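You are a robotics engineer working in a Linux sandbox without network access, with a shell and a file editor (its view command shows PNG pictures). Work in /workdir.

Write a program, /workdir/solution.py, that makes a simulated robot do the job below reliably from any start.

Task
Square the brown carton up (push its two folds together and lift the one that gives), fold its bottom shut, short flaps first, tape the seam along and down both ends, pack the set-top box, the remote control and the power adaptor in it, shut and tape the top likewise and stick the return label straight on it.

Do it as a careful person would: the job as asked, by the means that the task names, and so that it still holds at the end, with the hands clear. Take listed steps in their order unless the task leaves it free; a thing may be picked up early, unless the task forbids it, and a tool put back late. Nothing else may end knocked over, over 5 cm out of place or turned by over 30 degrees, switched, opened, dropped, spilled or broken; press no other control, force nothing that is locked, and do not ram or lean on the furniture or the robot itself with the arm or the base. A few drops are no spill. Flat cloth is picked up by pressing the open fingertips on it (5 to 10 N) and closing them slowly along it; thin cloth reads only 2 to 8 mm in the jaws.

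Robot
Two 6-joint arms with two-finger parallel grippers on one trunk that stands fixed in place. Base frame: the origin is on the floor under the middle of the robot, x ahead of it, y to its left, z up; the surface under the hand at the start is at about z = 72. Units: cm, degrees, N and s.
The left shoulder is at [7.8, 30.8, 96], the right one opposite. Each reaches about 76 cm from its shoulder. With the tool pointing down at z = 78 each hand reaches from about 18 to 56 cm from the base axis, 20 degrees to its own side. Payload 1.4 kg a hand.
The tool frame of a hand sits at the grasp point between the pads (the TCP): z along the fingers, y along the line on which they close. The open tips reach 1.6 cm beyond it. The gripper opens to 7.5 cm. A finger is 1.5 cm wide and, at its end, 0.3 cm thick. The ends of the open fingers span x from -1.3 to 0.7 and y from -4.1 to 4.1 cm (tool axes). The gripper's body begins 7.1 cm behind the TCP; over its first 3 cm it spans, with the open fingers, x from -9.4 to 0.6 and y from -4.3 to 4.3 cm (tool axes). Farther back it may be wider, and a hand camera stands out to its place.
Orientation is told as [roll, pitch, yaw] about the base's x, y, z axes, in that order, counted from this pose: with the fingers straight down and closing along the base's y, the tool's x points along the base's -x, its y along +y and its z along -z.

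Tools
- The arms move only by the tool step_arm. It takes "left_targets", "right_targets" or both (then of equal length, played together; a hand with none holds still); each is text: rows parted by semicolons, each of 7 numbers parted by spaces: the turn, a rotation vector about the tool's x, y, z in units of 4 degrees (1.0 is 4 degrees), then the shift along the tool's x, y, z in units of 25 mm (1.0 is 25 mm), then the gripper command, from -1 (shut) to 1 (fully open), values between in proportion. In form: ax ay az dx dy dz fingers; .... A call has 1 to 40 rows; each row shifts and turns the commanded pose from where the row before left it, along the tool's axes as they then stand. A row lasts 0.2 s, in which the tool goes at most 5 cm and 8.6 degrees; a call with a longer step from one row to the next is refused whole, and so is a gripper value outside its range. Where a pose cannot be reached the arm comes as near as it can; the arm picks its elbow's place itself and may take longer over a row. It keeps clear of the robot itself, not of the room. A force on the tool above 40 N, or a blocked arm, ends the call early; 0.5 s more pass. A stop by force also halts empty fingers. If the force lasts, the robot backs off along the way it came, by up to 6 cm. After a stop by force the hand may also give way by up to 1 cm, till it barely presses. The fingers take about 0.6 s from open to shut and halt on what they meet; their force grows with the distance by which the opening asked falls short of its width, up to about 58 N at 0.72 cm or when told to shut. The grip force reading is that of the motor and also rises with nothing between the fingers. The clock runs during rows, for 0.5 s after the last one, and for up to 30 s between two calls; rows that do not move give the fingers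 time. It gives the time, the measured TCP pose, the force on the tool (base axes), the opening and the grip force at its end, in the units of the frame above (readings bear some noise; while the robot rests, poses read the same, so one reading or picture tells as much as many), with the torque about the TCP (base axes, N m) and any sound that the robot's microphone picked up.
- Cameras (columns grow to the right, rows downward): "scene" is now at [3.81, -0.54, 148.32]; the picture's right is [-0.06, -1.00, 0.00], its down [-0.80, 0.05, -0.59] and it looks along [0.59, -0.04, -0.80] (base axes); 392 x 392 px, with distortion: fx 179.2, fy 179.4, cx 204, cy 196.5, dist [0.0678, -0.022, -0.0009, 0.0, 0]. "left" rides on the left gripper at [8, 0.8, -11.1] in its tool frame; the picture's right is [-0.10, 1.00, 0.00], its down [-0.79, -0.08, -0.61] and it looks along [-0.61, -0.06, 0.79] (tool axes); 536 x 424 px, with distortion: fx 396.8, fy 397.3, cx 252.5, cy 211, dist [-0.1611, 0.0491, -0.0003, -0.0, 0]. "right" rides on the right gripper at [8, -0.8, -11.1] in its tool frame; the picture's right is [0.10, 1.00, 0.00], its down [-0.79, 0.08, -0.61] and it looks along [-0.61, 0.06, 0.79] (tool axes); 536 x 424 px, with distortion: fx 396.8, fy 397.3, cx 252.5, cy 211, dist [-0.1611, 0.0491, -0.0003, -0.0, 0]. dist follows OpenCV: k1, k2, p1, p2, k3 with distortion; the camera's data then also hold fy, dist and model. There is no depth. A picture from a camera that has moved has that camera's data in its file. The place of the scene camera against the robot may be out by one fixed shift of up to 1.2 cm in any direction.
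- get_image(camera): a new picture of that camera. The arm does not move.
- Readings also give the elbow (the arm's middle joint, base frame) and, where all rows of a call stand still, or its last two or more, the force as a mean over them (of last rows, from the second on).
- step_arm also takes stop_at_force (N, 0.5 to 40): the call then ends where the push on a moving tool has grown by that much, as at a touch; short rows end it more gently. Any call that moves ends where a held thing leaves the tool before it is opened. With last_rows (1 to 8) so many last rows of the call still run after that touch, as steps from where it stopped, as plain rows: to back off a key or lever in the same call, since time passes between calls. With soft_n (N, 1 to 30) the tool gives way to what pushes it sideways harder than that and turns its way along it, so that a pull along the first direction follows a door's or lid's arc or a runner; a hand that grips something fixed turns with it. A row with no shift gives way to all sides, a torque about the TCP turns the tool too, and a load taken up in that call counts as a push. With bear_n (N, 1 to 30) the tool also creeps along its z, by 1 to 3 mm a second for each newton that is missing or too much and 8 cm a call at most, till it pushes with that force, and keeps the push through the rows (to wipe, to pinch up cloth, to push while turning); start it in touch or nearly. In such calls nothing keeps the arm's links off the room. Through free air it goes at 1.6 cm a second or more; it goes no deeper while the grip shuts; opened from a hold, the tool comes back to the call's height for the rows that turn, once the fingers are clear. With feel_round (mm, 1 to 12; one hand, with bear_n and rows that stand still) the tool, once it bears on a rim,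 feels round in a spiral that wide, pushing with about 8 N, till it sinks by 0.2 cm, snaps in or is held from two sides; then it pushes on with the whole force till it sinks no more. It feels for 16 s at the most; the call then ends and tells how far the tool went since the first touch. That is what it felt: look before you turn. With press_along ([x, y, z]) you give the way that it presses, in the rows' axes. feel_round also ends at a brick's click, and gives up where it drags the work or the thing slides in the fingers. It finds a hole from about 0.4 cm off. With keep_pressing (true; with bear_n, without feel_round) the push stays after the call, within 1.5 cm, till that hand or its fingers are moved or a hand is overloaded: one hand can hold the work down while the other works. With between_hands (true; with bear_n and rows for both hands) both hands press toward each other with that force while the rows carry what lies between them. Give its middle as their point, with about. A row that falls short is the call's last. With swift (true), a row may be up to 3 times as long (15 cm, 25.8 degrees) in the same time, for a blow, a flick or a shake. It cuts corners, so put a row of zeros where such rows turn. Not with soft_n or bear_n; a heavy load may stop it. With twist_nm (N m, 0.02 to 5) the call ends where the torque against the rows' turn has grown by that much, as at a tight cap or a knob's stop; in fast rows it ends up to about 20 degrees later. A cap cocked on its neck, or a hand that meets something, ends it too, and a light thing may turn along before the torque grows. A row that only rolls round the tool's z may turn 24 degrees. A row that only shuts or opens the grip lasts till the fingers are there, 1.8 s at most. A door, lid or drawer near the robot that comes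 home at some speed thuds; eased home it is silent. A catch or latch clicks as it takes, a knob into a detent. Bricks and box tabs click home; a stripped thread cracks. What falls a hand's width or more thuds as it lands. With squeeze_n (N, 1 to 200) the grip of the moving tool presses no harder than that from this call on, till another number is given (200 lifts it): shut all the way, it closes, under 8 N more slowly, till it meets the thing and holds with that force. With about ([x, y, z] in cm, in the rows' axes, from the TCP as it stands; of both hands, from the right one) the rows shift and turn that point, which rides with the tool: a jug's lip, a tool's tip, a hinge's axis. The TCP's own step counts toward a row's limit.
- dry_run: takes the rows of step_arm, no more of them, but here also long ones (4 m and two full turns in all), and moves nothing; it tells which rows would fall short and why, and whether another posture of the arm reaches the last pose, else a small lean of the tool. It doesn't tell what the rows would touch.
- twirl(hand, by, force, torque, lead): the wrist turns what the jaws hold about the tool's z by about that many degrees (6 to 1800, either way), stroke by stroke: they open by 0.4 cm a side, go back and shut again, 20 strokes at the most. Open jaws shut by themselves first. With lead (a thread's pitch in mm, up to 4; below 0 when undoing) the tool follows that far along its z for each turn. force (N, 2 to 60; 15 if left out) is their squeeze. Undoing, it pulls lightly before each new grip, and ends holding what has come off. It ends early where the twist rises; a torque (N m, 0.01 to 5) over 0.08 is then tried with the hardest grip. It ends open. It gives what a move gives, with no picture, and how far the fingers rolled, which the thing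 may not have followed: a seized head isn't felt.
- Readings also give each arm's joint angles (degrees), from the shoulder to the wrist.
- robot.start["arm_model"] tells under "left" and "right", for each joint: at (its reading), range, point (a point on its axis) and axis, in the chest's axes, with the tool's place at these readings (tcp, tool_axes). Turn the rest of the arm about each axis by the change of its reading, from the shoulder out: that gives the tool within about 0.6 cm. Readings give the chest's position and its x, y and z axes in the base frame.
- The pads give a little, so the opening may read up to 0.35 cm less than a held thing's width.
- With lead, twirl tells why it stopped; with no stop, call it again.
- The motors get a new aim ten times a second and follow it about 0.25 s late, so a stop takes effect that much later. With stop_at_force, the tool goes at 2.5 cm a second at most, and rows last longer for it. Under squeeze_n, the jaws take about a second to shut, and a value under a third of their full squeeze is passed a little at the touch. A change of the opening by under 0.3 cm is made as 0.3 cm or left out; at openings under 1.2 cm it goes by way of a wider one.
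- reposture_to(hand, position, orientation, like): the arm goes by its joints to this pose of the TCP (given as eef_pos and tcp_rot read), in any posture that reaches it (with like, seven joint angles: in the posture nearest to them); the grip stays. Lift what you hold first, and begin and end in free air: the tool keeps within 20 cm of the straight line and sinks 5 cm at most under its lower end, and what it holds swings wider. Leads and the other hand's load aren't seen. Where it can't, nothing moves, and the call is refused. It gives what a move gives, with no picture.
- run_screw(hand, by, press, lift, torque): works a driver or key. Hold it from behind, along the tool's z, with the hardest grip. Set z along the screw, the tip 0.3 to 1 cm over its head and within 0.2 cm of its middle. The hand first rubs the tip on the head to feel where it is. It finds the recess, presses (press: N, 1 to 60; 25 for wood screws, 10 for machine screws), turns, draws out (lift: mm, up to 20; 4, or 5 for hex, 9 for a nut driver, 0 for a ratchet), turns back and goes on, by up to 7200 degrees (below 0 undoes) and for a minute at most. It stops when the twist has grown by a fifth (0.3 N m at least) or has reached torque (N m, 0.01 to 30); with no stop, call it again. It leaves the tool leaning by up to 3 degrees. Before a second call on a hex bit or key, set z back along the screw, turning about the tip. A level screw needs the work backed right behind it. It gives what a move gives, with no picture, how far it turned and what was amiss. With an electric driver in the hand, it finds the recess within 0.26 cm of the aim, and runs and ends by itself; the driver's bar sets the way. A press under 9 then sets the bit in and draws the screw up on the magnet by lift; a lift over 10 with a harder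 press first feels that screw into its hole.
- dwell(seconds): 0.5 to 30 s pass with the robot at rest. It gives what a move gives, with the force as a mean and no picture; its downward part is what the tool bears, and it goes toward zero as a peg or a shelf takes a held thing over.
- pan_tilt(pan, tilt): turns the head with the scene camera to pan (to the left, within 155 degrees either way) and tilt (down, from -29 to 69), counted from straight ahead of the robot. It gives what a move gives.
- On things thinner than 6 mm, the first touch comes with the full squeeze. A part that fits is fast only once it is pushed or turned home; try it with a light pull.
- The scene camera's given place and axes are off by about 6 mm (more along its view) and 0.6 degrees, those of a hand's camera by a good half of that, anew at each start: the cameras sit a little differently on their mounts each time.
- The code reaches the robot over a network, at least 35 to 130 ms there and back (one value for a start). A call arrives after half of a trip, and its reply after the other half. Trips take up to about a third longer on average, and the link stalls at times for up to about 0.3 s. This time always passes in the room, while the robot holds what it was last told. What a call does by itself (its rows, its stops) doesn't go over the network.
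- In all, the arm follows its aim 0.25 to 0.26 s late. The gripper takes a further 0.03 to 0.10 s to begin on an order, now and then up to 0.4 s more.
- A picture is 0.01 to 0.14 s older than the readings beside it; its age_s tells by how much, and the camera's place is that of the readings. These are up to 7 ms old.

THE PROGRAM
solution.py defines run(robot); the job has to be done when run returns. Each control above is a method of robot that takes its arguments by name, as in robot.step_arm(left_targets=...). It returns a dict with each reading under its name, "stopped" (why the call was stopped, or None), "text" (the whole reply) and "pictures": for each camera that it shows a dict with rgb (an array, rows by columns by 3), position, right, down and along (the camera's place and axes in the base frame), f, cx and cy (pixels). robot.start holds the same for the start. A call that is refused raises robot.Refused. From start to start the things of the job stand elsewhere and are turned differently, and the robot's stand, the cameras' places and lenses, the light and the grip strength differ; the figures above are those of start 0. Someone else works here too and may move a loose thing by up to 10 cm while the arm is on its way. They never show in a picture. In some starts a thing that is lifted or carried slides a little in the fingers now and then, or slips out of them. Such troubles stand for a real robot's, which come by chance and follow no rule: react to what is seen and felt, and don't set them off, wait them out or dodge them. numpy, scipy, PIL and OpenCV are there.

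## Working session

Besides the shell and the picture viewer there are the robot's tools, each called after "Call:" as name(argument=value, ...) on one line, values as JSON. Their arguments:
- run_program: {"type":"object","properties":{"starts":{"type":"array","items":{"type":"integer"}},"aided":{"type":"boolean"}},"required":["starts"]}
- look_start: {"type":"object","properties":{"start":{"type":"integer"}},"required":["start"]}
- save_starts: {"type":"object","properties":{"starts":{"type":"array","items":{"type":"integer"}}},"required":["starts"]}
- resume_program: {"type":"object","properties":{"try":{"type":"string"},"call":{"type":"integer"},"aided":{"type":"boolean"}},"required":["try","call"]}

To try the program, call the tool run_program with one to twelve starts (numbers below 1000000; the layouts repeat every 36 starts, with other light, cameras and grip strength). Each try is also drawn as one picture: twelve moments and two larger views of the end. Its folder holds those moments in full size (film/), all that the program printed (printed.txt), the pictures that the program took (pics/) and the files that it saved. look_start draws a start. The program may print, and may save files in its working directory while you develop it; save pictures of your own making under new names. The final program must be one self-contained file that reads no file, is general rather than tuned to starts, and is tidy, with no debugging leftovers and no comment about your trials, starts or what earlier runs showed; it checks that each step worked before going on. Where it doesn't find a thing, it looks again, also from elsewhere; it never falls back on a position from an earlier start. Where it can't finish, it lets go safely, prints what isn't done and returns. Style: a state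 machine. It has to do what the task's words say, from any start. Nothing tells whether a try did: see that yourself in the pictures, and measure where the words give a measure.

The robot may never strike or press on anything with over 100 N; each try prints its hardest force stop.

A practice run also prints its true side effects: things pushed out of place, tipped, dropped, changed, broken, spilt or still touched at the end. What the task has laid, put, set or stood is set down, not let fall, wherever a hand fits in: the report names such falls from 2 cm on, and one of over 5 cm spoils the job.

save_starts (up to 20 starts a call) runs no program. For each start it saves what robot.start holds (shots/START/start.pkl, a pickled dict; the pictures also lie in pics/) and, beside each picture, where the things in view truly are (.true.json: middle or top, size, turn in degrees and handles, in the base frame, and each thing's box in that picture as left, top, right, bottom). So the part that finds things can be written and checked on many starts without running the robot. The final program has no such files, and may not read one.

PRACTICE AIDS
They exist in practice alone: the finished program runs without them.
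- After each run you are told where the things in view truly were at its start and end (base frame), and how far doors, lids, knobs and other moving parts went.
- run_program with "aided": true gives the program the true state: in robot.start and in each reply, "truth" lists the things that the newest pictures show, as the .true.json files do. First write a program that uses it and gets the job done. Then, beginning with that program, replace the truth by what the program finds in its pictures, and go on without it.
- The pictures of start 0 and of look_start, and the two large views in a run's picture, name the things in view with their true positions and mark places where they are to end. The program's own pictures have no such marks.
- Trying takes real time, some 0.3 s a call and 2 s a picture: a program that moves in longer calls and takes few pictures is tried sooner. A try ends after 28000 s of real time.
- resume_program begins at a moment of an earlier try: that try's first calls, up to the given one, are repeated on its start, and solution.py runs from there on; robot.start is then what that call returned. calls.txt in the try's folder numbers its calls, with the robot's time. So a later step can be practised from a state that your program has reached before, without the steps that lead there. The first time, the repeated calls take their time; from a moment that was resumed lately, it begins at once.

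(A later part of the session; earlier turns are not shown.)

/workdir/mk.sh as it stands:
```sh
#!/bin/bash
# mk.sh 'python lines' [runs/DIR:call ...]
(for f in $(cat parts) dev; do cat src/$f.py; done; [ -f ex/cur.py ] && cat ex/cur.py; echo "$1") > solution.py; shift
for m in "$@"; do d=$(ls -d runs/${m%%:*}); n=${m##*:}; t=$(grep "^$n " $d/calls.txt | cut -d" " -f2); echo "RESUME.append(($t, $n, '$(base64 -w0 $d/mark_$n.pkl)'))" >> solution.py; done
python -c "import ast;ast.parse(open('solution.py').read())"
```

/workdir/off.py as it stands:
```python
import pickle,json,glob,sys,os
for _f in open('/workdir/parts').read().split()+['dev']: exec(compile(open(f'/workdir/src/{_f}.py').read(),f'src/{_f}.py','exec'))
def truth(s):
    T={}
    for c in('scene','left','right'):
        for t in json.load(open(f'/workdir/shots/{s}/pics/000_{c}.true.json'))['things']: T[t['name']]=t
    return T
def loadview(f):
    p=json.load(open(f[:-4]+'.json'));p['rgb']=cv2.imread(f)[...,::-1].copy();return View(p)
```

```bash
cd /workdir && cat src/things.py src/dev.py; ls ex; ls runs/122_start2 runs/122_start2/film
```

```text
# ---------------------------------------------------------------- the things of the job

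def sheet(x0, x1, half_width, z0, z1):
    return [(x0, -half_width, z0), (x1, -half_width, z1), (x1, half_width, z1), (x0, half_width, z0)]


def neutral(view, brightness=1.0):
    """Grey, black and white, as against the green table and the brown card. Shadows are tinted, so allow for that."""
    shade = 1 - ramp(view.light / brightness, 0.15, 0.55)
    pinkness, warmth = view.pinkness + 0.06 * shade, view.warmth - 0.14 * shade
    return ramp(pinkness, 0.03, 0.075) * ramp(-warmth, -0.11, -0.06) * ramp(view.warmth, -0.22, -0.15)


def white_look(view, point):
    """Printed white near a point, lit or in shadow: neutral and about as bright as the brightest thing close by."""
    def square(size):
        return np.ones((2 * round(0.5 * size * view.focal[0] / norm(point - view.at)) + 1,) * 2)

    light = cv2.morphologyEx(view.light, cv2.MORPH_CLOSE, square(0.8))
    likeness = neutral(view, 1.7) * ramp(light / (cv2.dilate(light, square(2.5)) + 0.01), 0.6, 0.8) * ramp(light, 0.55, 0.8)
    return Look(view, likeness, np.log(light + 0.1) + 3 * view.pinkness)


class Thing:
    """A thing on the table: where it stands, its outline and bulk in its own frame, and how it looks."""

    name, yaws, spread = "", range(0, 180, 6), (2.0, 2.0, 8.0)
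    height, floor, footing, shows = TABLE, TABLE, 6.0, True

    def __init__(self, at=(50, -15, 0), yaw=0.0):
        self.at, self.yaw, self.known = level(at), yaw, False

    @property
    def R(self):
        return turn(Z, self.yaw)

    def but(self, **changes):
        other = copy.copy(self)
        vars(other).update(changes)
        return other

    def shifted(self, numbers):
        """A copy, changed by the numbers of a fit."""
        return self.but(at=self.at + level(numbers), yaw=self.yaw + numbers[2])

    def outline(self):
        return np.concatenate([block.faces() for block in self.bulk()])

    def faces(self):
        return self.at + self.outline() @ self.R.T

    def blocks(self):
        return [block.placed(self.at, self.R) for block in self.bulk()]

    def balls(self, step=3.0):
        return np.concatenate([block.balls(step) for block in self.blocks()])

    def towards(self, other, share):
        return self.but(at=self.at + share * (other.at - self.at), yaw=self.yaw + share * (other.yaw - self.yaw))

    def way_from(self, other):
        """How far its corners lie from those of another placing."""
        return float(np.linalg.norm(self.faces() - other.faces(), axis=-1).max())


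class Card(Thing):
    name = "carton"

    def look(self, view):
        return Look(view, ramp(view.warmth, 0.12, 0.19) * ramp(view.redness, 0.075, 0.115), view.warm)


class FlatCarton(Card):
    """Its x runs from the fold that stays down to the fold that gives."""

    yaws, height, footing = range(-170, 10, 3), 73.3, 12.0

    def outline(self):
        return np.array([sheet(-18.5, -3.5, 11.9, 72.75, 73.27), sheet(-3.5, 18.5, 12.4, 73.3, 73.3),
                         sheet(-18.5, 3.5, 12.4, 72.35, 72.35), sheet(3.5, 18.5, 11.9, 72.35, 72.85)])

    def bulk(self):
        return [Block.between((-18.5, -12.4, TABLE), (18.5, 12.4, 73.3))]


class Carton(Card):
    """The squared carton. Its x runs along the seams; each tumble takes it a quarter turn away from the robot.

    The flaps of the end that is up, or comes up next, are told in the order -x, +x, near, far: 0 is open, 90 shut."""

    LENGTH, WIDTH, DEPTH, SHORT_FLAP, LONG_FLAP = 22.6, 15.8, 9.6, 7.1, 7.6
    MIDDLES = (79.8, 84.45, 79.8, 77.15)
    OUTWARD = (-X, X, Y, -Y)

    def __init__(self, at, yaw):
        super().__init__(at, yaw)
        self.tumbles, self.skew, self.flaps, self.spread = 0, 0.0, np.zeros(4), (2.0, 2.0, 6.0, 12.0)

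    yaws = property(lambda self: self.yaw + np.arange(-40, 41, 5.0))
    height = property(lambda self: self.MIDDLES[self.tumbles])
    footing = property(lambda self: (7.0, 10.0, 14.0, 9.5)[self.tumbles])
    centre = property(lambda self: level(self.at, self.height))
    rim = property(lambda self: self.centre + self.DEPTH / 2 * Z)
    taped = property(lambda self: self.tumbles > 1 or self.flaps.min() == 90)
    along = property(lambda self: heading(self.yaw))
    away = property(lambda self: heading(self.yaw - 90))

    def shifted(self, numbers):
        other = super().shifted(numbers)
        if len(numbers) > 3 and self.tumbles < 2 and not self.flaps.any():
            other.skew = self.skew + numbers[3]
        return other

    def tumbled(self):
        return self.but(tumbles=self.tumbles + 1, skew=0.0 if self.taped else self.skew, flaps=np.zeros(4))

    def outline(self):
        half, faces = vec(self.LENGTH, self.WIDTH, self.DEPTH) / 2, []
        for k, out in enumerate(self.OUTWARD):
            edge, side = half * out, half * np.cross(Z, out)
            faces.append([edge - side - half * Z, edge + side - half * Z, edge + side + half * Z, edge - side + half * Z])
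            for up, angle in ((Z, self.flaps[k]), (-Z, 0 if self.tumbles < 2 else 90)):
                cos, sin, _ = heading(angle)
                hinge, flap = edge + half * up + 0.2 * sin * up, (self.SHORT_FLAP if k < 2 else self.LONG_FLAP) * (cos * up - sin * out)
                faces.append([hinge - side, hinge + side, hinge + side + flap, hinge - side + flap])
        (cos, sin, _), lying = heading(self.skew), 1 - self.tumbles % 2
        faces = np.array(faces) @ np.array([X, (-sin, cos, 0), Z]) @ turn(X, -90 * lying).T
        return faces + (self.height - lying * half[1] * (1 - cos)) * Z

    def bulk(self):
        corners = self.outline().reshape(-1, 3)
        return [Block.between(corners.min(0), corners.max(0))]

    def top_pixels(self, view):
        """Rows of pixels along the carton's top: three in its middle and two to each side."""
        block = self.blocks()[0]
        return view.project(block.centre + np.array([[(x, y, block.size[2] / 2) for x in range(-8, 9, 2)]
                                                     for y in (-1, 0, 1, -5, -4, 4, 5)]) @ block.R.T)

    def taped_share(self, view):
        warmth = sample(view.warmth, self.top_pixels(view))
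        return np.mean(np.median(warmth[:3], 0) - np.median(warmth[3:]) > 0.17)

    def top_in(self, view):
        """What a view shows on top of the carton: an "open" mouth, a "taped" seam or "plain" card."""
        if np.percentile(sample(view.light, self.top_pixels(view)), 20) < 0.25:
            return "open"
        return "taped" if self.taped_share(view) > 0.5 else "plain"

    def body(self):
        """The upright carton without its flaps."""
        return Block(self.centre, (self.LENGTH, self.WIDTH, self.DEPTH), self.R)

    def hinge(self, k):
        """The middle of a flap's hinge, the way out over its wall, and the flap's length."""
        out = self.R @ self.OUTWARD[k]
        return self.rim + out * ((self.LENGTH if k < 2 else self.WIDTH) / 2 - 0.2), out, self.SHORT_FLAP if k < 2 else self.LONG_FLAP


class Item(Thing):
    """One of the things to pack: a box, known by its top face.

    Its berth in the carton is told by how far across and up it lies, its turn, and the lean of the hand that puts it there."""

    size, jut, weight, middle, footing = vec(0, 0, 0), 0.0, 1.0, Z, 4.0

    @property
    def height(self):
        return self.floor + self.size[2]

    def outline(self):
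        length, width = self.size[:2] / 2
        return np.array([sheet(-length, length, width, self.height, self.height)])

    def bulk(self):
        return [Block((self.floor + self.size[2] / 2) * Z, self.size + 2 * self.jut * X)]

    def look(self, view):
        return Look(view, neutral(view), view.pinkness)

    @property
    def width(self):
        return self.size[1]

    def holds(self, most_lean=55):
        """The TCP's places and the tool's frames, in the thing's own frame, at which it can be pinched."""
        for side, lean, flip in itertools.product((0, 8, -8), (0, 12, -12, 25, -25, 40, -40, 55, -55), (1, -1)):
            R = axes(leaning(X, lean, Y, side), flip * X)
            depth = min(2.0, self.size[2] - 0.45 - abs(R[2, 0]) - 3 * abs(R[2, 1]))
            if depth > 0.8 and abs(lean) <= most_lean:
                yield (self.size[2] - depth) * Z + (0.8 * R[0, 2]) * X - R @ TIP, R


class SetTopBox(Item):
    name, size, weight, berth = "set-top box", vec(11, 5.6, 2.8), 1.5, (-2.6, 0, 0, 0)

    def look(self, view):
        return Look(view, neutral(view) * ramp(-view.light, -1.05, -0.8), view.pinkness - 0.2 * view.light)


class Remote(Item):
    name, size, weight, berth = "remote control", vec(13.5, 3.8, 2), 0.8, (3.9, 0, 0, 9)


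class Adaptor(Item):
    """Its prongs jut out of one end. It goes crosswise on top of the set-top box, where the short flaps swing past it."""

    name, size, jut, weight, berth = "power adaptor", vec(6.2, 4.2, 3), 1.7, 0.8, (-2.3, 2.8, 90, 0)

    def look(self, view):
        return Look(view, neutral(view, 1.7) * ramp(view.light, 0.3, 0.4), np.log(view.light + 0.1) + 6 * view.pinkness)


class Gun(Thing):
    """The tape gun on its side; its x runs from the handle to the roller."""

    name, yaws, height, spread = "tape gun", range(-90, 90, 4), 75.5, (2.0, 2.0, 5.0)
    BALLS = np.array([*[(a, -1.7, 0, 1.8) for a in range(-14, -1, 2)], (9, -2.5, 0, 3.2), (13.5, -4.5, 0, 2.7),
                      *[(*(vec(4.1, 1.1, z) + 4.2 * heading(a)), 1.1) for a in range(0, 360, 30) for z in (-1.8, 1.8)]])
    MIDDLE, ROLLER, HANDLE = 74.9, vec(14.15, -5.1, 0), vec(-5, -1.7, -0.3)
    TAPING = axes(leaning(-X, 15), X)
    width, weight, middle = 2.2, 5.0, vec(1.5, 0.1, 2.9)

    def holds(self):
        """The hold for taping, then those for carrying."""
        for R in (self.TAPING, *(axes(leaning(-X, lean), -X) for lean in (20, 30, 38))):
            yield self.HANDLE + (self.MIDDLE - TABLE) * Z, R

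    def balls(self, step=None):
        return placed(self.BALLS, level(self.at, self.MIDDLE), self.R)

    def outline(self):
        hub = [np.array(sheet(-3.4, 3.4, 1.4, 77.4, 77.4)) @ turn(Z, a).T + (4.1, 1.1, 0) for a in range(0, 180, 45)]
        return np.r_[Block((-7.8, -1.85, self.MIDDLE), (12.8, 2.1, 2.6)).faces(), hub]

    def bulk(self):
        return [Block((-8.3, -1.7, self.MIDDLE), (14, 2.6, 3)), Block((4.1, 1.1, self.MIDDLE), (10.4, 10.4, 5.8)),
                Block((11.5, -3.2, self.MIDDLE), (8, 6.5, 5.8))]

    def look(self, view):
        return Look(view, ramp(-view.warmth, 0.15, 0.3), -view.warm)


class Label(Thing):
    """Its x runs from the end that is pinched, and may be raised, to the other one."""

    name, spread, raised, pressed = "label", (2.0, 2.0, 8.0), 0.0, False
    yaws = property(lambda self: self.yaw + np.arange(-30, 31, 5.0))
    PINCH = -3.3 * X

    def outline(self):
        return np.array([sheet(-5 + 0.2 * self.raised, -1.7, 3, self.height + self.raised, self.height),
                         sheet(-1.7, 5, 3, self.height, self.height)])

    def point(self, spot):
        return level(self.at, self.height) + self.R @ spot

    def look(self, view):
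        return white_look(view, level(self.at, self.height))


class Feeder(Label):
    """The feeder is known by the label that lies on it."""

    name, yaws, height, spread = "label feeder", range(-90, 90, 4), 79.5, (2.0, 2.0, 5.0)

    def outline(self):
        return np.array([sheet(-5, 5, 3, self.height, self.height)])

    def bulk(self):
        return [Block.between((-2.9, -6, TABLE), (9.2, 6, self.height))]


class Table:
    """The edges of the table and the leaflet that leans at its back."""

    def __init__(self, view):
        spots = plan_spots(TABLE)
        green = view.open & (np.abs(view.pinkness) < 0.05) & (np.abs(view.warmth) < 0.05) & (view.light > 0.55)
        top = spots[patches(plan(view, green, TABLE), 100)]
        self.front, self.right = np.percentile(top[:, :2], 0.1, axis=0)
        self.back, self.left = np.percentile(top[:, :2], 99.9, axis=0)
        paper = plan(view, neutral(view) * (view.light > 0.6) * view.open, TABLE)
        paper = spots[patches(paper * (self.inside(spots) > 0.5) * (spots[..., 0] > self.front + 38), 150)]
        foot = paper[paper[:, 0] < paper[:, 0].min() + 8]
        board = Block.between((0, foot[:, 1].min() - 1, 0), (24, foot[:, 1].max() + 1, 32))
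        self.leaflet = board.placed(vec(foot[:, 0].min() - 0.5, 0, TABLE), turn(Y, 28))

    def inside(self, points):
        """How far points lie within the edges."""
        x, y = points[..., 0], points[..., 1]
        return np.min([x - self.front, self.back - x, self.left - y, y - self.right], 0)


def patches(image, area):
    """The patches of a plan that cover at least so many square centimetres."""
    mask = cv2.morphologyEx((image > 0.5).astype(np.uint8), cv2.MORPH_OPEN, np.ones((4, 4)))
    _, labels, stats, _ = cv2.connectedComponentsWithStats(mask)
    found = (labels > 0) & (stats[labels, cv2.CC_STAT_AREA] * PLAN_STEP ** 2 >= area)
    if not found.any():
        raise Trouble("the table is not in sight")
    return found


def fitted(thing, looks, reaches=(2.5, 1.5, 1.0, 0.7, 0.5)):
    """The thing, set onto its edges in the looks."""
    def model(numbers):
        faces = thing.shifted(numbers).faces()
        return [look.view.local(faces) for look in looks]

    return thing.shifted(fit_edges(looks, model, thing.spread, reaches, 0.15)[0])


def searched(thing, look, allowed):
    """The thing at the place on the table where it fits a look best."""
    for _ in range(2):
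        turned = {yaw: (thing.at, thing.shifted((0, 0, yaw - thing.yaw)).faces()) for yaw in thing.yaws}
        at, yaw = search_plan(look, turned, thing.height, allowed)
        thing = thing.shifted((*(at - thing.at)[:2], yaw - thing.yaw))
    return thing


import pickle, base64, time, io, zlib
np.set_printoptions(precision=2, suppress=True, linewidth=200)
def f1(v): return ' '.join('%.1f' % x for x in np.ravel(v))
def to_rpy(R): return Rotation.from_matrix(R @ DOWN).as_euler("xyz", degrees=True)
def frame(T):
    g = lambda n: T.get('brown carton ' + n if n else 'brown carton')
    u = next(vec(*g(n)['axis']) * s for n, s in (('back bottom flap', 1), ('front bottom flap', -1), ('back top flap', -1), ('front top flap', 1)) if g(n))
    v = next(-vec(*g(n)['axis']) for n in ('left wall', 'back wall', 'right wall') if g(n))
    u = unit(u); v = unit(v - (v @ u) * u); w = np.cross(u, v)
    cs = [vec(*g(n)['centre']) + o for n, o in (('left wall', 11.15 * u), ('right wall', -11.15 * u)) if g(n)] or [vec(*g(n)['centre']) + o for n, o in (('back wall', -7.7 * w), ('', 7.7 * w)) if g(n)]
    return np.mean(cs, 0), u, v, w
class Spy:
    def __init__(s, robot, n=0): s.shots = []; s._r, s.n, s.start, s.T, s.log, s.Refused = robot, n, robot.start, {}, [], robot.Refused
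    def __getattr__(s, k):
        f = getattr(s._r, k)
        def g(*a, **kw):
            s.n += 1; r = f(*a, **kw)
            if k == 'get_image': s.shots = getattr(s, 'shots', []) + [(kw['camera'], {t['name']: t for t in r.get('truth') or []})]
            if r.get('truth'): s.T = {t['name']: t for t in r['truth']}; s.log.append((s.n, s.T))
            if r.get('stopped'): print('STOP', s.n, r['stopped'].replace('the force on the tool passed its limit','force')[11:].split(' (the read')[0].split(';')[0])
            for l in r.get('text', '').split('\n'):
                if 'out of reach' in l: print('  #%d' % s.n, l[:5], l[50:110])
                elif 'heard' in l and set(l[7:].split(', ')) != {'rip'}: print('#%d' % s.n, l[7:50], end='; ')
            s.last = r
            return r
        return g
class Plain(pickle.Pickler):
    def reducer_override(s, o):
        if isinstance(o, Spy): return str, ('ROBOT',)
        if type(o).__module__ == Aim.__module__ and not isinstance(o, type) and hasattr(o, '__dict__') and not callable(o): return dict, ({'__cls': type(o).__name__, '__d': o.__dict__},)
        return NotImplemented
def revive(o, robot, seen=None):
    seen = {} if seen is None else seen
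    if isinstance(o, str) and o == 'ROBOT': return robot
    if isinstance(o, dict):
        if '__cls' in o:
            if id(o) not in seen:
                seen[id(o)] = x = object.__new__(globals()[o['__cls']]); x.__dict__.update(revive(o['__d'], robot, seen))
                if isinstance(x, Block): x.__init__(x.centre, x.size, x.R)
            return seen[id(o)]
        return {k: revive(v, robot, seen) for k, v in o.items()}
    if isinstance(o, (list, tuple)): return type(o)(revive(v, robot, seen) for v in o)
    return o
RESUME = []; AWAY = True; SPOTS = []
QUIET = ('stow_gun', 'fetch_gun', 'peel', 'stick', 'return_gun'); STOP_AT = None; MOST_TROUBLES = 0; TRACE = SLOW = SHOW = ()
class Dev(Job):
    def let_go(s):
        s.troubles = getattr(s, 'troubles', 0) + 1
        if s.troubles > MOST_TROUBLES: s.say('gave up'); s.gave_up = True; return
        super().let_go()
    def views(s, *hands):
        vs = super().views(*hands)
        for k, v in enumerate(vs): v.shot = len(s.arms.robot.shots) - len(vs) + k
        return vs
    def best_fit(s, guesses, views, within):
        r = super().best_fit(guesses, views, within)
        if all(hasattr(v, 'shot') for v in views):
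            T = {}
            for v in views: T.update(s.arms.robot.shots[v.shot][1])
            rec = dict(n=s.arms.robot.n, state=s.name, guesses=guesses, within=within, found=r[0], quality=r[1], T=T, gauge=s.gauge, table=s.table,
                       views=[(v.shot, v.at, v.R, np.packbits(v.open), s.eyes.colour[s.arms.robot.shots[v.shot][0]]) for v in views])
            b = io.BytesIO(); Plain(b).dump(rec); SPOTS.append(zlib.compress(b.getvalue()))
        return r
    def undone(s): return super().undone()[:1]
    def finish(s):
        pickle.dump((len(getattr(s.arms.robot, 'shots', [])), SPOTS), open('spots.pkl', 'wb'))
        if AWAY:
            try: s.arms.robot.pan_tilt(pan=150, tilt=-20)
            except Exception: pass
    def say(s, *a, **k): print(*a, flush=True, **k)
    def true_carton(s):
        T = s.arms.robot.T
        try: c, u, v, w = frame(T)
        except Exception: return '?'
        g = lambda n: T.get('brown carton ' + n, {}).get('now')
        sk = g('left wall') or g('right wall') or 180 - (g('back wall') or 180)
        if isinstance(s.carton, FlatCarton):
            if 'brown carton inside' not in T: return 'flat? w%.0f' % sk
            t = T['brown carton inside']; return 'flat e[%s %.1f] w%.0f' % (f1((s.carton.at - vec(*t['top']) - 4.2 * heading(t['yaw'] + 90) - 7.5 * heading(t['yaw']) - s.gauge)[:2]), s.carton.yaw - t['yaw'], sk)
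        end = 'bottom' if s.carton.tumbles < 2 else 'top'
        fl = ','.join('-' if g(f'{n} {end} flap') is None else '%.0f' % g(f'{n} {end} flap') for n in ('left', 'right', 'front', 'back'))
        return 'T%d @%.0f,%.0f,%.0f e[%s %.1f] w%.0f/%.0f f%s' % (s.carton.tumbles, *s.carton.at[:2], s.carton.yaw, f1(s.carton.centre - c - s.gauge), wrap(s.carton.yaw - bearing(u), 180), sk, 90 + s.carton.skew, fl)
    def fold(s, flaps, way):
        lag = s.arms.lag; seen = []
        s.arms.lag = lambda h: (seen.append(lag(h)), seen[-1])[1]
        try: r = super().fold(flaps, way)
        finally: del s.arms.lag
        s.say('lag%.1f>%d' % (max(seen), r), end=' '); return r
    def go(s, ways, **o):
        try: super().go(ways, **o)
        finally:
            if s.name in TRACE:
                last = {h: w[-1] if isinstance(w, list) else w for h, w in ways.items()}
                s.say(s.arms.robot.n, ' | '.join('%s z%.1f d[%s] P[%s] F[%s] r%.0f' % (h[0], s.arms.now(h).tip[2], f1(s.arms.now(h).p + s.arms.now(h).R @ a.at - a.point), ' '.join('%.0f' % x for x in a.push), ' '.join('%.0f' % x for x in s.arms.reply[h + '_force']), norm(rotvec(s.arms.now(h).R @ a.R.T))) for h, a in last.items()))
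            if s.name in SHOW: s.arms.robot.get_image(camera='scene'); s.say('   ', s.tilt())
    def through(s, stops, **o):
        if s.name in SLOW:
            for x in stops: s.go(x, **{k: v for k, v in o.items() if k != 'hold'}); s.arms.robot.get_image(camera='scene'); s.say('   ', s.tilt())
        else: super().through(stops, **o)
    def tilt(s):
        try: c, u, v, w = frame(s.arms.robot.T); return 'c[%s] v[%s] %s' % (f1(c + s.gauge), f1(v), s.true_carton().split(' w')[1])
        except Exception: return '?'
    def onlabel(s):
        T = s.arms.robot.T; L = T.get('return label')
        try: c, u, v, w = frame(T); u = u * np.sign(u @ s.carton.along)
        except Exception: return '?'
        return L and 'L[%s] y%.0f t%s' % (f1(np.array([u, np.cross(u, Z), Z]) @ (vec(*L['centre']) - c)), wrap(L['yaw'] - 90 - bearing(u), 180), L.get('tilt'))
    def inbox(s):
        T = s.arms.robot.T; c = s.carton
        return ' '.join('%s[%s %.0f]' % (t.name[:3], f1(np.array([c.along, c.away, Z]) @ (vec(*T[t.name]['centre']) + s.gauge - level(c.at, TABLE))), wrap(T[t.name]['yaw'] - c.yaw, 180)) for t in s.items if t.name in T and t.floor > TABLE)
    def step(s, state):
        s.name = name = state.__name__; n = s.arms.robot.n
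        b = io.BytesIO(); Plain(b).dump((s, name)); open('mark_%d.pkl' % n, 'wb').write(zlib.compress(b.getvalue()))
        s.count[name] = s.count.get(name, 0) + 1
        if getattr(s, 'gave_up', 0) or any(x in (name, (name, s.count[name])) for x in (STOP_AT if isinstance(STOP_AT, list) else [STOP_AT])): return None
        try: return super().step(state)
        except Exception as e:
            import traceback; s.say('CRASH', repr(e)[:200], [(f.name, f.line[:50]) for f in traceback.extract_tb(e.__traceback__)[-3:]])
        finally:
            if name == 'survey' and 'brown carton inside' in s.arms.robot.T:
                t = s.arms.robot.T['brown carton inside']; s.gauge = level(s.carton.at - vec(*t['top']) - 4.2 * heading(t['yaw'] + 90) - 7.5 * heading(t['yaw'])); s.say('gauge', f1(s.gauge[:2]))
            elif s.arms.robot.T and name == 'pack': s.say('%d pack:' % n, s.true_carton(), s.inbox())
            elif s.arms.robot.T and name == 'press': s.say('%d press:' % n, s.onlabel())
            elif s.arms.robot.T and name in QUIET: s.say('%d %s;' % (n, name), end=' ')
            elif s.arms.robot.T: s.say('%d %s:' % (n, name), s.true_carton())
            else: s.say('%d %s' % (n, name), end='; ')
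def run(robot):
    spy = Spy(robot)
    for t, n, blob in RESUME:
        if abs(robot.start['t'] - t) < 0.3 or len(RESUME) == 1:
            spy.n = n; job, name = revive(pickle.loads(zlib.decompress(base64.b64decode(blob))), spy); job.arms.reply = robot.start; job.count = {}; job.troubles = 0; job.visits = collections.Counter()
            job.run(getattr(job, name)); return job.finish()
    job = Dev(spy); job.gauge = np.zeros(3); job.count = {}
    job.run(job.survey); job.finish()
c1.py
d1.py
e1.py
e2.py
e3.py
e4.py
e5.py
e6.py
e7.py
e8.py
e9.py
g1.py
g2.py
g3.py
inspect.py
k1.py
k2.py
l1.py
label_trace.py
lib.py
sq.py
t1.py
t2.py
t3.py
t4.py
t5.py
tape_trace.py
tumble_trace.py
runs/122_start2:
calls.txt
film
film.png
mark_0.pkl
mark_111.pkl
mark_122.pkl
mark_134.pkl
mark_146.pkl
mark_157.pkl
mark_170.pkl
mark_183.pkl
mark_197.pkl
mark_210.pkl
mark_221.pkl
mark_234.pkl
mark_40.pkl
mark_59.pkl
mark_71.pkl
mark_73.pkl
mark_97.pkl
pics
printed.txt
solution.py
spots.pkl

runs/122_start2/film:
00_0s.png
01_46s.png
02_70s.png
03_111s.png
04_136s.png
05_200s.png
06_245s.png
07_306s.png
08_330s.png
09_360s.png
10_398s.png
11_447s.png
```

```bash
cd /workdir && cat src/arms.py; cat ex/tumble_trace.py; cat fake.py
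```

```text
# ---------------------------------------------------------------- moving the arms

STIFFNESS = vec(78, 78, 78, 10, 10, 10)
FRICTION_LAG = vec(0.25, 0.7, 0.5, 0.45, 0.45, 0.4)
SAFE_LOW, SAFE_HIGH = LIMITS[:, 0] + vec(1, 1, 16, 0.7, 3, 1), LIMITS[:, 1] - vec(1, 1, 1, 0.7, 3, 1)
WIDEST = 7.5


class Load:
    """What a hand holds, in its tool frame: outline, weight and centre of mass."""

    def __init__(self, balls=NOTHING, weight=0.0, middle=TIP):
        self.balls, self.weight, self.middle = balls, weight, middle


def bend(hand, q, aim, load):
    """How far the joints' command has to lie beyond their angles for an aim's push and a load."""
    torque = np.cross(aim.R @ aim.at, aim.push) + np.cross(aim.R @ load.middle, load.weight * Z)
    wrench = 0.01 * np.r_[np.degrees(aim.push + load.weight * Z), torque]
    return np.degrees(jacobian(hand, q).T @ wrench / STIFFNESS)


def commanded_angles(hand, aim, load=Load()):
    q = solve_arm(hand, aim.p, aim.R)[0]
    return q + bend(hand, q, aim, load)


class Arms:
    """Moves the soft arms: makes up for the joints' offsets and friction, and bends the command for a wanted push."""

    def __init__(self, robot):
        self.robot, self.reply, self.heard = robot, robot.start, ""
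        self.offset = {hand: np.zeros(6) for hand in SIDE}
        self.trim = {hand: np.zeros(6) for hand in SIDE}
        self.load = {hand: Load() for hand in SIDE}
        self.gap = {hand: min(WIDEST, self.opening(hand)) for hand in SIDE}
        self.sent, self.aim, self.lead, self.last_q = {}, {}, {}, {}
        for hand in SIDE:
            self.resync(hand)

    def reading(self, hand):
        R = Rotation.from_euler("xyz", self.reply[hand + "_tcp_rot"], degrees=True).as_matrix() @ DOWN
        return vec(*self.reply[hand + "_eef_pos"]), R

    def angles(self, hand):
        return solve_arm(hand, *self.reading(hand))[0] + self.offset[hand]

    def now(self, hand):
        return Aim(*arm_pose(hand, self.angles(hand)), self.opening(hand), at=self.aim[hand].at if hand in self.aim else TIP)

    def opening(self, hand):
        return float(self.reply[hand + "_opening"])

    def lag(self, hand):
        """How far a pushing hand has stayed short of its aim."""
        return float((self.aim[hand].point - self.now(hand).point) @ unit(self.aim[hand].push))

    def balls(self, hand):
        return arm_balls(hand, self.now(hand), self.load[hand].balls)

    def resync(self, hand):
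        """Takes up the measured pose as the one to go on from."""
        self.sent[hand], self.aim[hand] = self.reading(hand), self.now(hand).but(gap=self.gap[hand])
        self.last_q[hand], self.lead[hand] = self.angles(hand), np.zeros(6)

    def command(self, hand, aim):
        q = np.clip(solve_arm(hand, aim.p, aim.R)[0], SAFE_LOW - 3, SAFE_HIGH + 3)
        self.lead[hand] = np.clip(self.lead[hand] + 2.0 * (q - self.last_q[hand]), -FRICTION_LAG, FRICTION_LAG)
        self.last_q[hand] = q
        q = q + bend(hand, q, aim, self.load[hand]) - self.offset[hand] + self.lead[hand] + self.trim[hand]
        return arm_pose(hand, np.clip(q, SAFE_LOW, SAFE_HIGH))

    def play(self, steps, slack=3.0, **options):
        """Runs equally long lists of aims; False if the robot stopped early or ended far short of them."""
        rows = {hand: [] for hand in steps}
        for aims in zip(*steps.values()):
            goal = {hand: self.command(hand, aim) for hand, aim in zip(steps, aims)}
            parts = max(math.ceil(max(norm(p - self.sent[hand][0]) / 4.8, norm(rotvec(self.sent[hand][1].T @ R)) / 8.3, 0.1))
                        for hand, (p, R) in goal.items())
            for hand, aim in zip(steps, aims):
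                (p0, R0), (p, R) = self.sent[hand], goal[hand]
                if aim.gap is not None:
                    self.gap[hand] = aim.gap
                spin = rotvec(R0.T @ R) / parts
                for k in range(parts):
                    shift = (R0 @ from_rotvec(spin * k)).T @ (p - p0) / parts
                    rows[hand].append(" ".join("%.5f" % v for v in (*spin / 4, *shift / 2.5, 2 * self.gap[hand] / WIDEST - 1)))
                self.sent[hand], self.aim[hand] = (p, R), aim.but(gap=self.gap[hand])
        for first in range(0, len(next(iter(rows.values()))), 40):
            targets = {hand + "_targets": "; ".join(r[first:first + 40]) for hand, r in rows.items()}
            self.reply = self.robot.step_arm(**targets, **options)
            self.heard += "".join(line for line in self.reply["text"].splitlines() if "heard" in line)
            if self.reply["stopped"] or "out of reach" in self.reply["text"]:
                for hand in steps:
                    self.resync(hand)
                if self.reply["stopped"] or any(norm(self.aim[hand].p - s[-1].p) > slack for hand, s in steps.items()):
                    return False
                return slack <= 1 or self.play({hand: s[-1:] for hand, s in steps.items()}, 1.0)
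        return True

    def move(self, ways, speed=3.0, spin=7.0, hold=0, **options):
        """Straight moves through one or more aims for each hand; speed and spin are those of one row."""
        ways = {hand: way if isinstance(way, list) else [way] for hand, way in ways.items()}
        steps, before = {hand: [] for hand in ways}, dict(self.aim)
        for aims in zip(*ways.values()):
            count = max(math.ceil(max(norm(aim.p - before[hand].p) / speed, norm(rotvec(before[hand].R.T @ aim.R)) / spin,
                                      norm(aim.push - before[hand].push) / 3.0, 0.1)) for hand, aim in zip(ways, aims))
            for hand, aim in zip(ways, aims):
                steps[hand] += [before[hand].towards(aim, k / count) for k in range(1, count + 1)]
                before[hand] = aim
        return self.play({hand: s + s[-1:] * hold for hand, s in steps.items()}, **options)

    def swing_steps(self, hand, way, goal, speed=4.0):
        """The aims of a move by the joints, with a short halt at each corner."""
        steps, q0 = [], self.last_q[hand]
        for q1 in way:
            poses = [arm_pose(hand, q0 + (q1 - q0) * k / 8) for k in range(9)]
            count = math.ceil(8 / speed * max(max(norm(p1 - p0), norm(rotvec(R0.T @ R1)) / 1.9, 0.01)
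                                              for (p0, R0), (p1, R1) in zip(poses, poses[1:])))
            steps += [Aim(*arm_pose(hand, q0 + (q1 - q0) * min(k / count, 1))) for k in range(1, count + 2)]
            q0 = q1
        return steps[:-1] + [goal]

    def settle(self, *hands, tolerance=0.2, tries=3):
        """Corrects what is left between the aims and the measured poses, in free air."""
        for _ in range(tries):
            off = [hand for hand in hands if norm(self.now(hand).point - self.aim[hand].point) > tolerance]
            if not off:
                return
            for hand in off:
                error = np.clip(self.last_q[hand] - self.angles(hand), -3, 3)
                wanted = np.where(np.abs(error) > 0.12, np.sign(error) * FRICTION_LAG, self.lead[hand])
                turned = np.abs(wanted - self.lead[hand]) > FRICTION_LAG
                self.trim[hand] = np.clip(self.trim[hand] + np.where(turned, 0.6, 0.9) * error, -4, 4)
                self.lead[hand] = np.where(turned, 0.6 * wanted, self.lead[hand])
            self.play({hand: [self.aim[hand]] for hand in off})

    def grip(self, hand, gap, **options):
        return self.play({hand: [self.aim[hand].but(gap=gap)] * 4}, **options)

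    def dwell(self, seconds):
        self.reply = self.robot.dwell(seconds=seconds)

    def travel(self, goals, blocks):
        """Swings the hands to their aims, round the blocks and round each other."""
        stands = {hand: self.balls(hand) for hand in SIDE}
        steps = {}
        for hand, goal in goals.items():
            held, other = self.load[hand].balls, stands[OTHER[hand]]
            start = self.aim[hand].but(gap=self.opening(hand))
            way = find_way(hand, start, goal.but(gap=start.gap), lambda aim: room(hand, aim, blocks, held=held, other=other, ease=1.5))
            steps[hand] = self.swing_steps(hand, way, goal)
            stands[hand] = arm_balls(hand, goal, held)
        longest = max(map(len, steps.values()))
        together = {hand: s + s[-1:] * (longest - len(s)) for hand, s in steps.items()}
        if len(steps) == 2 and all(apart(*(arm_balls(hand, together[hand][k], self.load[hand].balls) for hand in SIDE)) > 5
                                   for k in range(0, longest, 2)):
            arrived = self.play(together)
        else:
            arrived = all(self.play({hand: s}) for hand, s in steps.items())
        if not arrived:
            raise Trouble("an arm was stopped on its way")
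_lead = Dev.lead
def lead(s, g):
    s.say('lead', g.tumbles, f1(g.at[:2]), '%.0f' % g.yaw, 'from', s.carton.tumbles, f1(s.carton.at[:2]), '%.0f' % s.carton.yaw); _lead(s, g); s.say(' ->', s.true_carton())
Dev.lead = lead
def _tilt(s):
    try: c, u, v, w = frame(s.arms.robot.T); c = c + s.gauge
    except Exception: return '?'
    M = np.array([u, v, w]); o = 'c[%s] t%.0f' % (f1(c), math.degrees(math.atan2(-v @ s.carton.away, -v[2])))
    for h in SIDE: o += ' %s[%s] e[%s] F[%s]' % (h[0], f1(M @ (s.arms.now(h).tip - c)), f1(s.arms.now(h).tip - s.arms.aim[h].tip), ' '.join('%.0f' % x for x in s.arms.reply[h + '_force']))
    return o
Dev.tilt = _tilt
def through(s, stops, **o):
    if s.name in SLOW and s.slow and len(stops) > 3:
        for x in stops: s.go(x, **{k: v for k, v in o.items() if k != 'hold'}); s.arms.robot.get_image(camera='scene'); s.say('   ', s.tilt())
    else: Job.through(s, stops, **o)
Dev.through = through
def lead(s, g):
    s.slow = g.tumbles > s.carton.tumbles
    s.say('lead', g.tumbles, f1(g.at[:2]), '%.0f' % g.yaw, 'from', s.carton.tumbles, f1(s.carton.at[:2]), '%.0f' % s.carton.yaw); _lead(s, g); s.say(' ->', s.true_carton())
Dev.lead = lead
from off import *
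class Fake:
    """ideal arms; pictures replayed from a run folder"""
    class Refused(Exception): pass
    def __init__(s, start, folder=None):
        s.start = pickle.load(open(f'/workdir/shots/{start}/start.pkl', 'rb')); s.r = dict(s.start); s.r['stopped'] = None; s.r['text'] = ''; s.t = 0
        s.pics = sorted(glob.glob(f'{folder}/pics/*.png'))[3:] if folder else []
        s.pose = {h: (vec(*s.r[h + '_eef_pos']), Rotation.from_euler('xyz', s.r[h + '_tcp_rot'], degrees=True).as_matrix() @ DOWN) for h in SIDE}; s.width = {h: 0 for h in SIDE}
    def step_arm(s, left_targets=None, right_targets=None, **k):
        for h, t in (('left', left_targets), ('right', right_targets)):
            if not t: continue
            p, R = s.pose[h]
            for row in t.split(';'):
                v = vec(*map(float, row.split())); p = p + R @ v[3:6] * 2.5; R = R @ from_rotvec(v[:3] * 4)
            s.pose[h] = p, R; s.r[h + '_eef_pos'] = list(p); s.r[h + '_tcp_rot'] = list(to_rpy(R)); s.r[h + '_opening'] = max(s.width[h], (v[6] + 1) * 3.75)
        s.t += 0.5 + 0.2 * len((left_targets or right_targets).split(';')); s.r['t'] = s.t
        return dict(s.r)
    def pan_tilt(s, **k): return dict(s.r)
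    def dwell(s, seconds): s.t += seconds; return dict(s.r)
    def get_image(s, camera):
        f = s.pics.pop(0); assert camera in f, (camera, f)
        p = json.load(open(f[:-4] + '.json')); p['rgb'] = cv2.imread(f)[..., ::-1].copy()
        return dict(s.r, pictures={camera: p})
def drawn(v, faces, scale=1.0, pts=None, flip=False):
    im = cv2.resize(np.clip(v.rgb[..., ::-1] * 150 * (.5 + .5 * v.open[..., None]), 0, 255).astype(np.uint8), None, fx=scale, fy=scale, interpolation=cv2.INTER_CUBIC if scale > 1 else cv2.INTER_AREA)
    for q in v.project(faces): cv2.polylines(im, [np.round(((np.clip(q, -2000, 2000) + .5) * scale - .5) * 16).astype(np.int32)], True, (0, 255, 255), 1, cv2.LINE_AA, 4)
    return im[::-1, ::-1].copy() if flip else im
def sheetpng(ims, cols, out='/workdir/v/a.png'):
    H = max(i.shape[0] for i in ims); W = max(i.shape[1] for i in ims); ims = [cv2.copyMakeBorder(i, 0, H - i.shape[0], 0, W - i.shape[1], 0) for i in ims]
    while len(ims) % cols: ims.append(ims[0] * 0)
    cv2.imwrite(out, np.vstack([np.hstack(ims[i:i + cols]) for i in range(0, len(ims), cols)]))
def world(s, C=None):
    d = pickle.load(open('/workdir/layouts.pkl', 'rb'))[s]; b = (C or Planner)(Fake(s)); tb = b.table = object.__new__(Table)
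    tb.front, tb.left = d['front'], d['left']; tb.back, tb.right = tb.front + 68, tb.left - 87
    tb.leaflet = Block.between((0, d['ly'] - 46, 0), (24, d['ly'], 32)).placed(vec(d['lx'], 0, TABLE), turn(Y, 28))
    b.carton = FlatCarton(*d['flat']); b.gun = Gun(*d['blue tape gun']); b.feeder = Feeder(d['return label'][0], d['return label'][1] + 90)
    b.items = [C(*d[C.name]) for C in (SetTopBox, Remote, Adaptor)]
    for t in b.things(): t.known = True
    return b
def loadmark(run, n):
    f = glob.glob(f'/workdir/runs/{run}/mark_{n}.pkl')[0]
    return revive(pickle.loads(zlib.decompress(open(f, 'rb').read())), Fake(0))[0]
def runview(job, f, rest=True):
    """a picture of a run as the program saw it (arms at rest masked)"""
    cam = f.split('_')[-1][:-4]; v = loadview(f); E = job.eyes
    v.at, v.R = E.place(cam, E.told(cam, v), E.fix[cam], job.arms.offset.get(cam))
    if cam == 'scene' and rest: v = v.without(sum((arm_parts(h, rest_aim(h)) for h in SIDE), []), .9)
    v.balance(E.colour[cam]); return v
def closeviews(job, fs, gap=0.0):
    """pictures taken together, the arms masked where their own cameras say they are"""
    E=job.eyes; cams=[f.split('_')[-1][:-4] for f in fs]; vs=[loadview(f) for f in fs]; aims={h:rest_aim(h) for h in SIDE}
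    for c,v in zip(cams,vs):
        if c!='scene': aims[c]=Aim(*arm_pose(c,E.told(c,v)+job.arms.offset[c]),gap)
    out=[]
    for c,v in zip(cams,vs):
        v.at,v.R=E.place(c,E.told(c,v),E.fix[c],job.arms.offset.get(c))
        for h in SIDE:
            parts=arm_parts(h,aims[h]); v=v.without(parts[:3],.35) if h==c else v.without(parts,.9)
        v.balance(E.colour[c]); out.append(v)
    return out
```

```bash
cd /workdir && cat runs/122_start2/printed.txt | head -30; echo; cat runs/122_start0/printed.txt; ls runs/122_start0; ls runs/122_start0/film
```

```text
gauge -1.2 -1.0
40 stow_gun; 59 make_room: flat e[-1.3 -1.3 0.0] w2
71 make_room: flat e[-0.0 0.1 -1.3] w2
73 square: T0 @40,-17,88 e[0.3 0.1 -0.1 -0.5] w93/93 f-,0,0,0
97 tumble: T0 @43,-15,95 e[3.9 -1.5 0.4 0.4] w71/95 f-,0,-,0
111 tumble: T0 @43,-15,95 e[3.9 -2.8 0.9 -1.3] w61/71 f-,0,-,0
122 tumble: T0 @43,-15,95 e[3.7 -2.5 0.7 -0.1] w64/61 f-,-0,-,0
134 tumble: T0 @43,-15,95 e[3.7 -2.6 0.8 -0.1] w64/64 f-,-0,-,0
146 tumble: T0 @43,-15,95 e[3.7 -2.7 0.8 -0.8] w63/63 f-,-0,-,0
157 tumble: T0 @43,-15,95 e[4.7 -2.6 0.7 1.0] w65/63 f-,-0,-,0
170 tumble: T0 @43,-13,95 e[4.6 -1.6 0.5 -0.8] w69/64 f-,-0,-,0
183 tumble: T0 @43,-13,95 e[4.9 -2.4 0.5 -3.0] w69/69 f-,-0,-,0
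197 tumble: T0 @43,-15,95 e[5.2 -4.5 1.0 -6.0] w60/69 f-,-0,-,0
210 tumble: T0 @41,-15,95 e[4.1 -3.4 1.0 -3.6] w60/60 f-,-0,-,0
221 tumble: T0 @43,-15,95 e[6.4 -4.4 0.9 -6.0] w61/60 f-,-0,-,0
234 tumble: T0 @43,-15,95 e[4.9 -4.4 1.0 -4.7] w60/61 f-,-0,-,0
Not done: shut and tape its bottom

gauge -1.8 -1.5
40 stow_gun; 62 make_room: flat e[0.1 -0.8 2.0] w2
73 make_room: flat e[-0.1 -0.0 -1.2] w2
75 square: T0 @45,-24,86 e[0.3 0.1 -0.1 -0.9] w93/93 f-0,-0,0,0
99 tumble: T0 @39,-21,85 e[0.4 0.3 -4.6 -4.4] w85/94 f-0,-0,0,0
112 tumble: T1 @39,-21,90 e[0.4 0.2 0.0 0.2] w85/85 f-0,-0,0,0
113 fetch_gun; lag-0.0>148 139 fold_short: T1 @39,-21,90 e[0.5 0.2 0.0 2.8] w92/90 f91,88,0,-1
lag-0.4>90 165 fold_long: T1 @43,-19,132 e[0.2 -0.2 0.0 -3.1] w87/90 f91,89,53,53
#288 snap; 200 tape: T1 @45,-19,127 e[0.0 0.5 0.0 -1.7] w92/90 f91,90,90,90
291 check_tape: T1 @45,-19,129 e[0.1 0.1 0.0 0.0] w92/90 f91,90,90,90
301 tumble: T1 @45,-21,95 e[-0.3 0.3 4.7 -1.3] w92/90 f-,90,90,90
315 tumble: T2 @43,-21,95 e[0.4 0.4 2.8 -2.5] w92/90 f-,-0,0,1
330 tumble: T3 @43,-21,96 e[0.5 0.2 0.2 -1.6] w92/90 f-,-0,0,1
pack: the set-top box has been moved
332 pack: T3 @43,-21,96 e[0.5 0.1 0.2 -1.9] w92/90 f-0,-0,0,1 
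344 pack: T3 @43,-21,95 e[1.5 0.3 0.2 -1.6] w92/90 f-0,-0,-1,0 set[-0.2 -3.6 2.1 1]
374 pack: T3 @42,-21,95 e[0.0 0.0 0.2 -1.8] w92/90 f-0,-0,1,0 set[-0.1 -3.0 2.1 3] rem[1.8 3.5 1.7 1]
434 pack: T3 @43,-21,95 e[0.5 0.1 0.2 -2.2] w92/90 f-0,-0,1,0 set[-0.2 -3.4 2.1 3] rem[1.8 3.0 1.7 1] pow[-0.5 -1.6 5.0 -87]
497 pack: T3 @43,-21,95 e[0.5 0.2 0.2 -2.2] w92/90 f-0,-0,1,0 set[-0.2 -3.4 2.1 3] rem[1.8 3.0 1.7 1] pow[-0.5 -1.6 5.0 -87]
lag-0.1>148 498 fold_short: T3 @42,-21,93 e[0.2 0.1 0.2 -3.3] w92/90 f92,92,1,1
lag-0.3>90 524 fold_long: T3 @45,-16,137 e[0.5 -0.3 0.2 -2.6] w92/90 f91,92,-,53
#634 snap, rip; #635 snap; 560 tape: T3 @45,-15,137 e[0.1 0.8 0.2 -2.5] w92/90 f91,92,90,90
638 check_tape: T3 @45,-16,140 e[0.4 -0.0 0.2 0.9] w92/90 f-,92,-,90
647 peel; 664 stick; 682 press: L[-0.6 -3.8 5.0] y3 t0
700 return_gun; The carton is packed, taped and labelled.
calls.txt
film
film.png
mark_0.pkl
mark_112.pkl
mark_113.pkl
mark_139.pkl
mark_165.pkl
mark_200.pkl
mark_291.pkl
mark_301.pkl
mark_315.pkl
mark_330.pkl
mark_332.pkl
mark_344.pkl
mark_374.pkl
mark_40.pkl
mark_434.pkl
mark_497.pkl
mark_498.pkl
mark_524.pkl
mark_560.pkl
mark_62.pkl
mark_638.pkl
mark_647.pkl
mark_664.pkl
mark_682.pkl
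mark_700.pkl
mark_73.pkl
mark_75.pkl
mark_99.pkl
pics
printed.txt
solution.py
spots.pkl
00_0s.png
01_162s.png
02_506s.png
03_597s.png
04_673s.png
05_745s.png
06_858s.png
07_889s.png
08_966s.png
09_1070s.png
10_1181s.png
11_1215s.png
```

View /workdir/runs/122_start0/film.png

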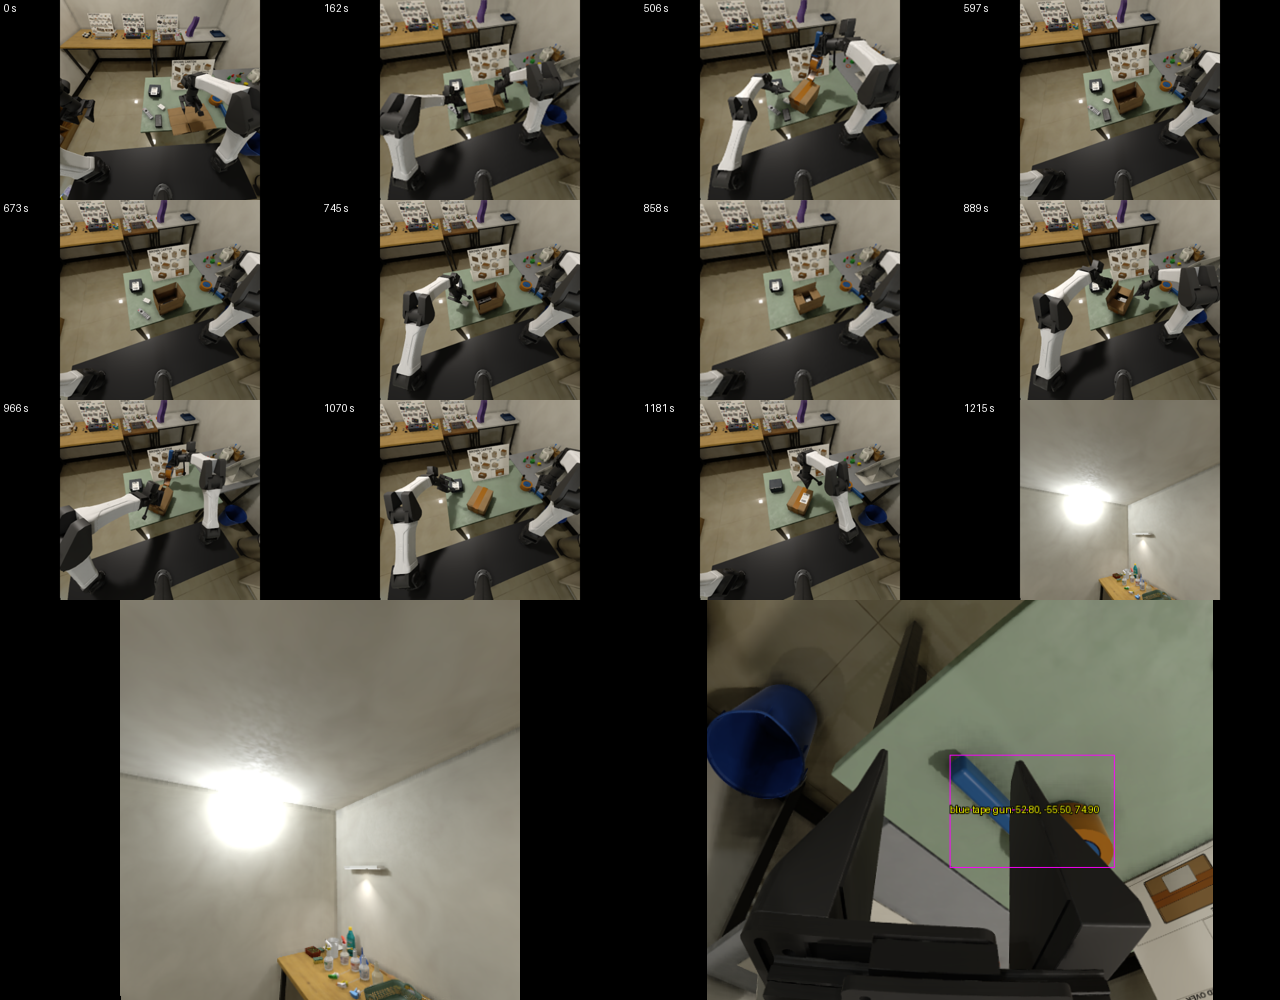

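```bash
cd /workdir && cp ex/tumble_trace.py ex/cur.py && ./mk.sh "SLOW=('tumble',); STOP_AT=[('tumble',2)]" 122_start2:97 && grep -n "^9[5-9] \|^10[0-9] \|^11[01] " runs/122_start2/calls.txt | cut -c1-120
```

```text
95:95 166.0 s step_arm
96:96 169.8 s step_arm
97:97 169.9 s get_image
98:98 170.7 s get_image
99:99 175.7 s step_arm
100:100 176.5 s step_arm
101:101 177.3 s step_arm
102:102 178.1 s step_arm
103:103 178.2 s get_image
104:104 178.3 s get_image
105:105 178.5 s get_image
106:106 179.8 s step_arm
107:107 180.6 s step_arm
108:108 182.6 s step_arm
109:109 188.8 s step_arm
110:110 190.8 s step_arm
111:111 195.0 s step_arm
```

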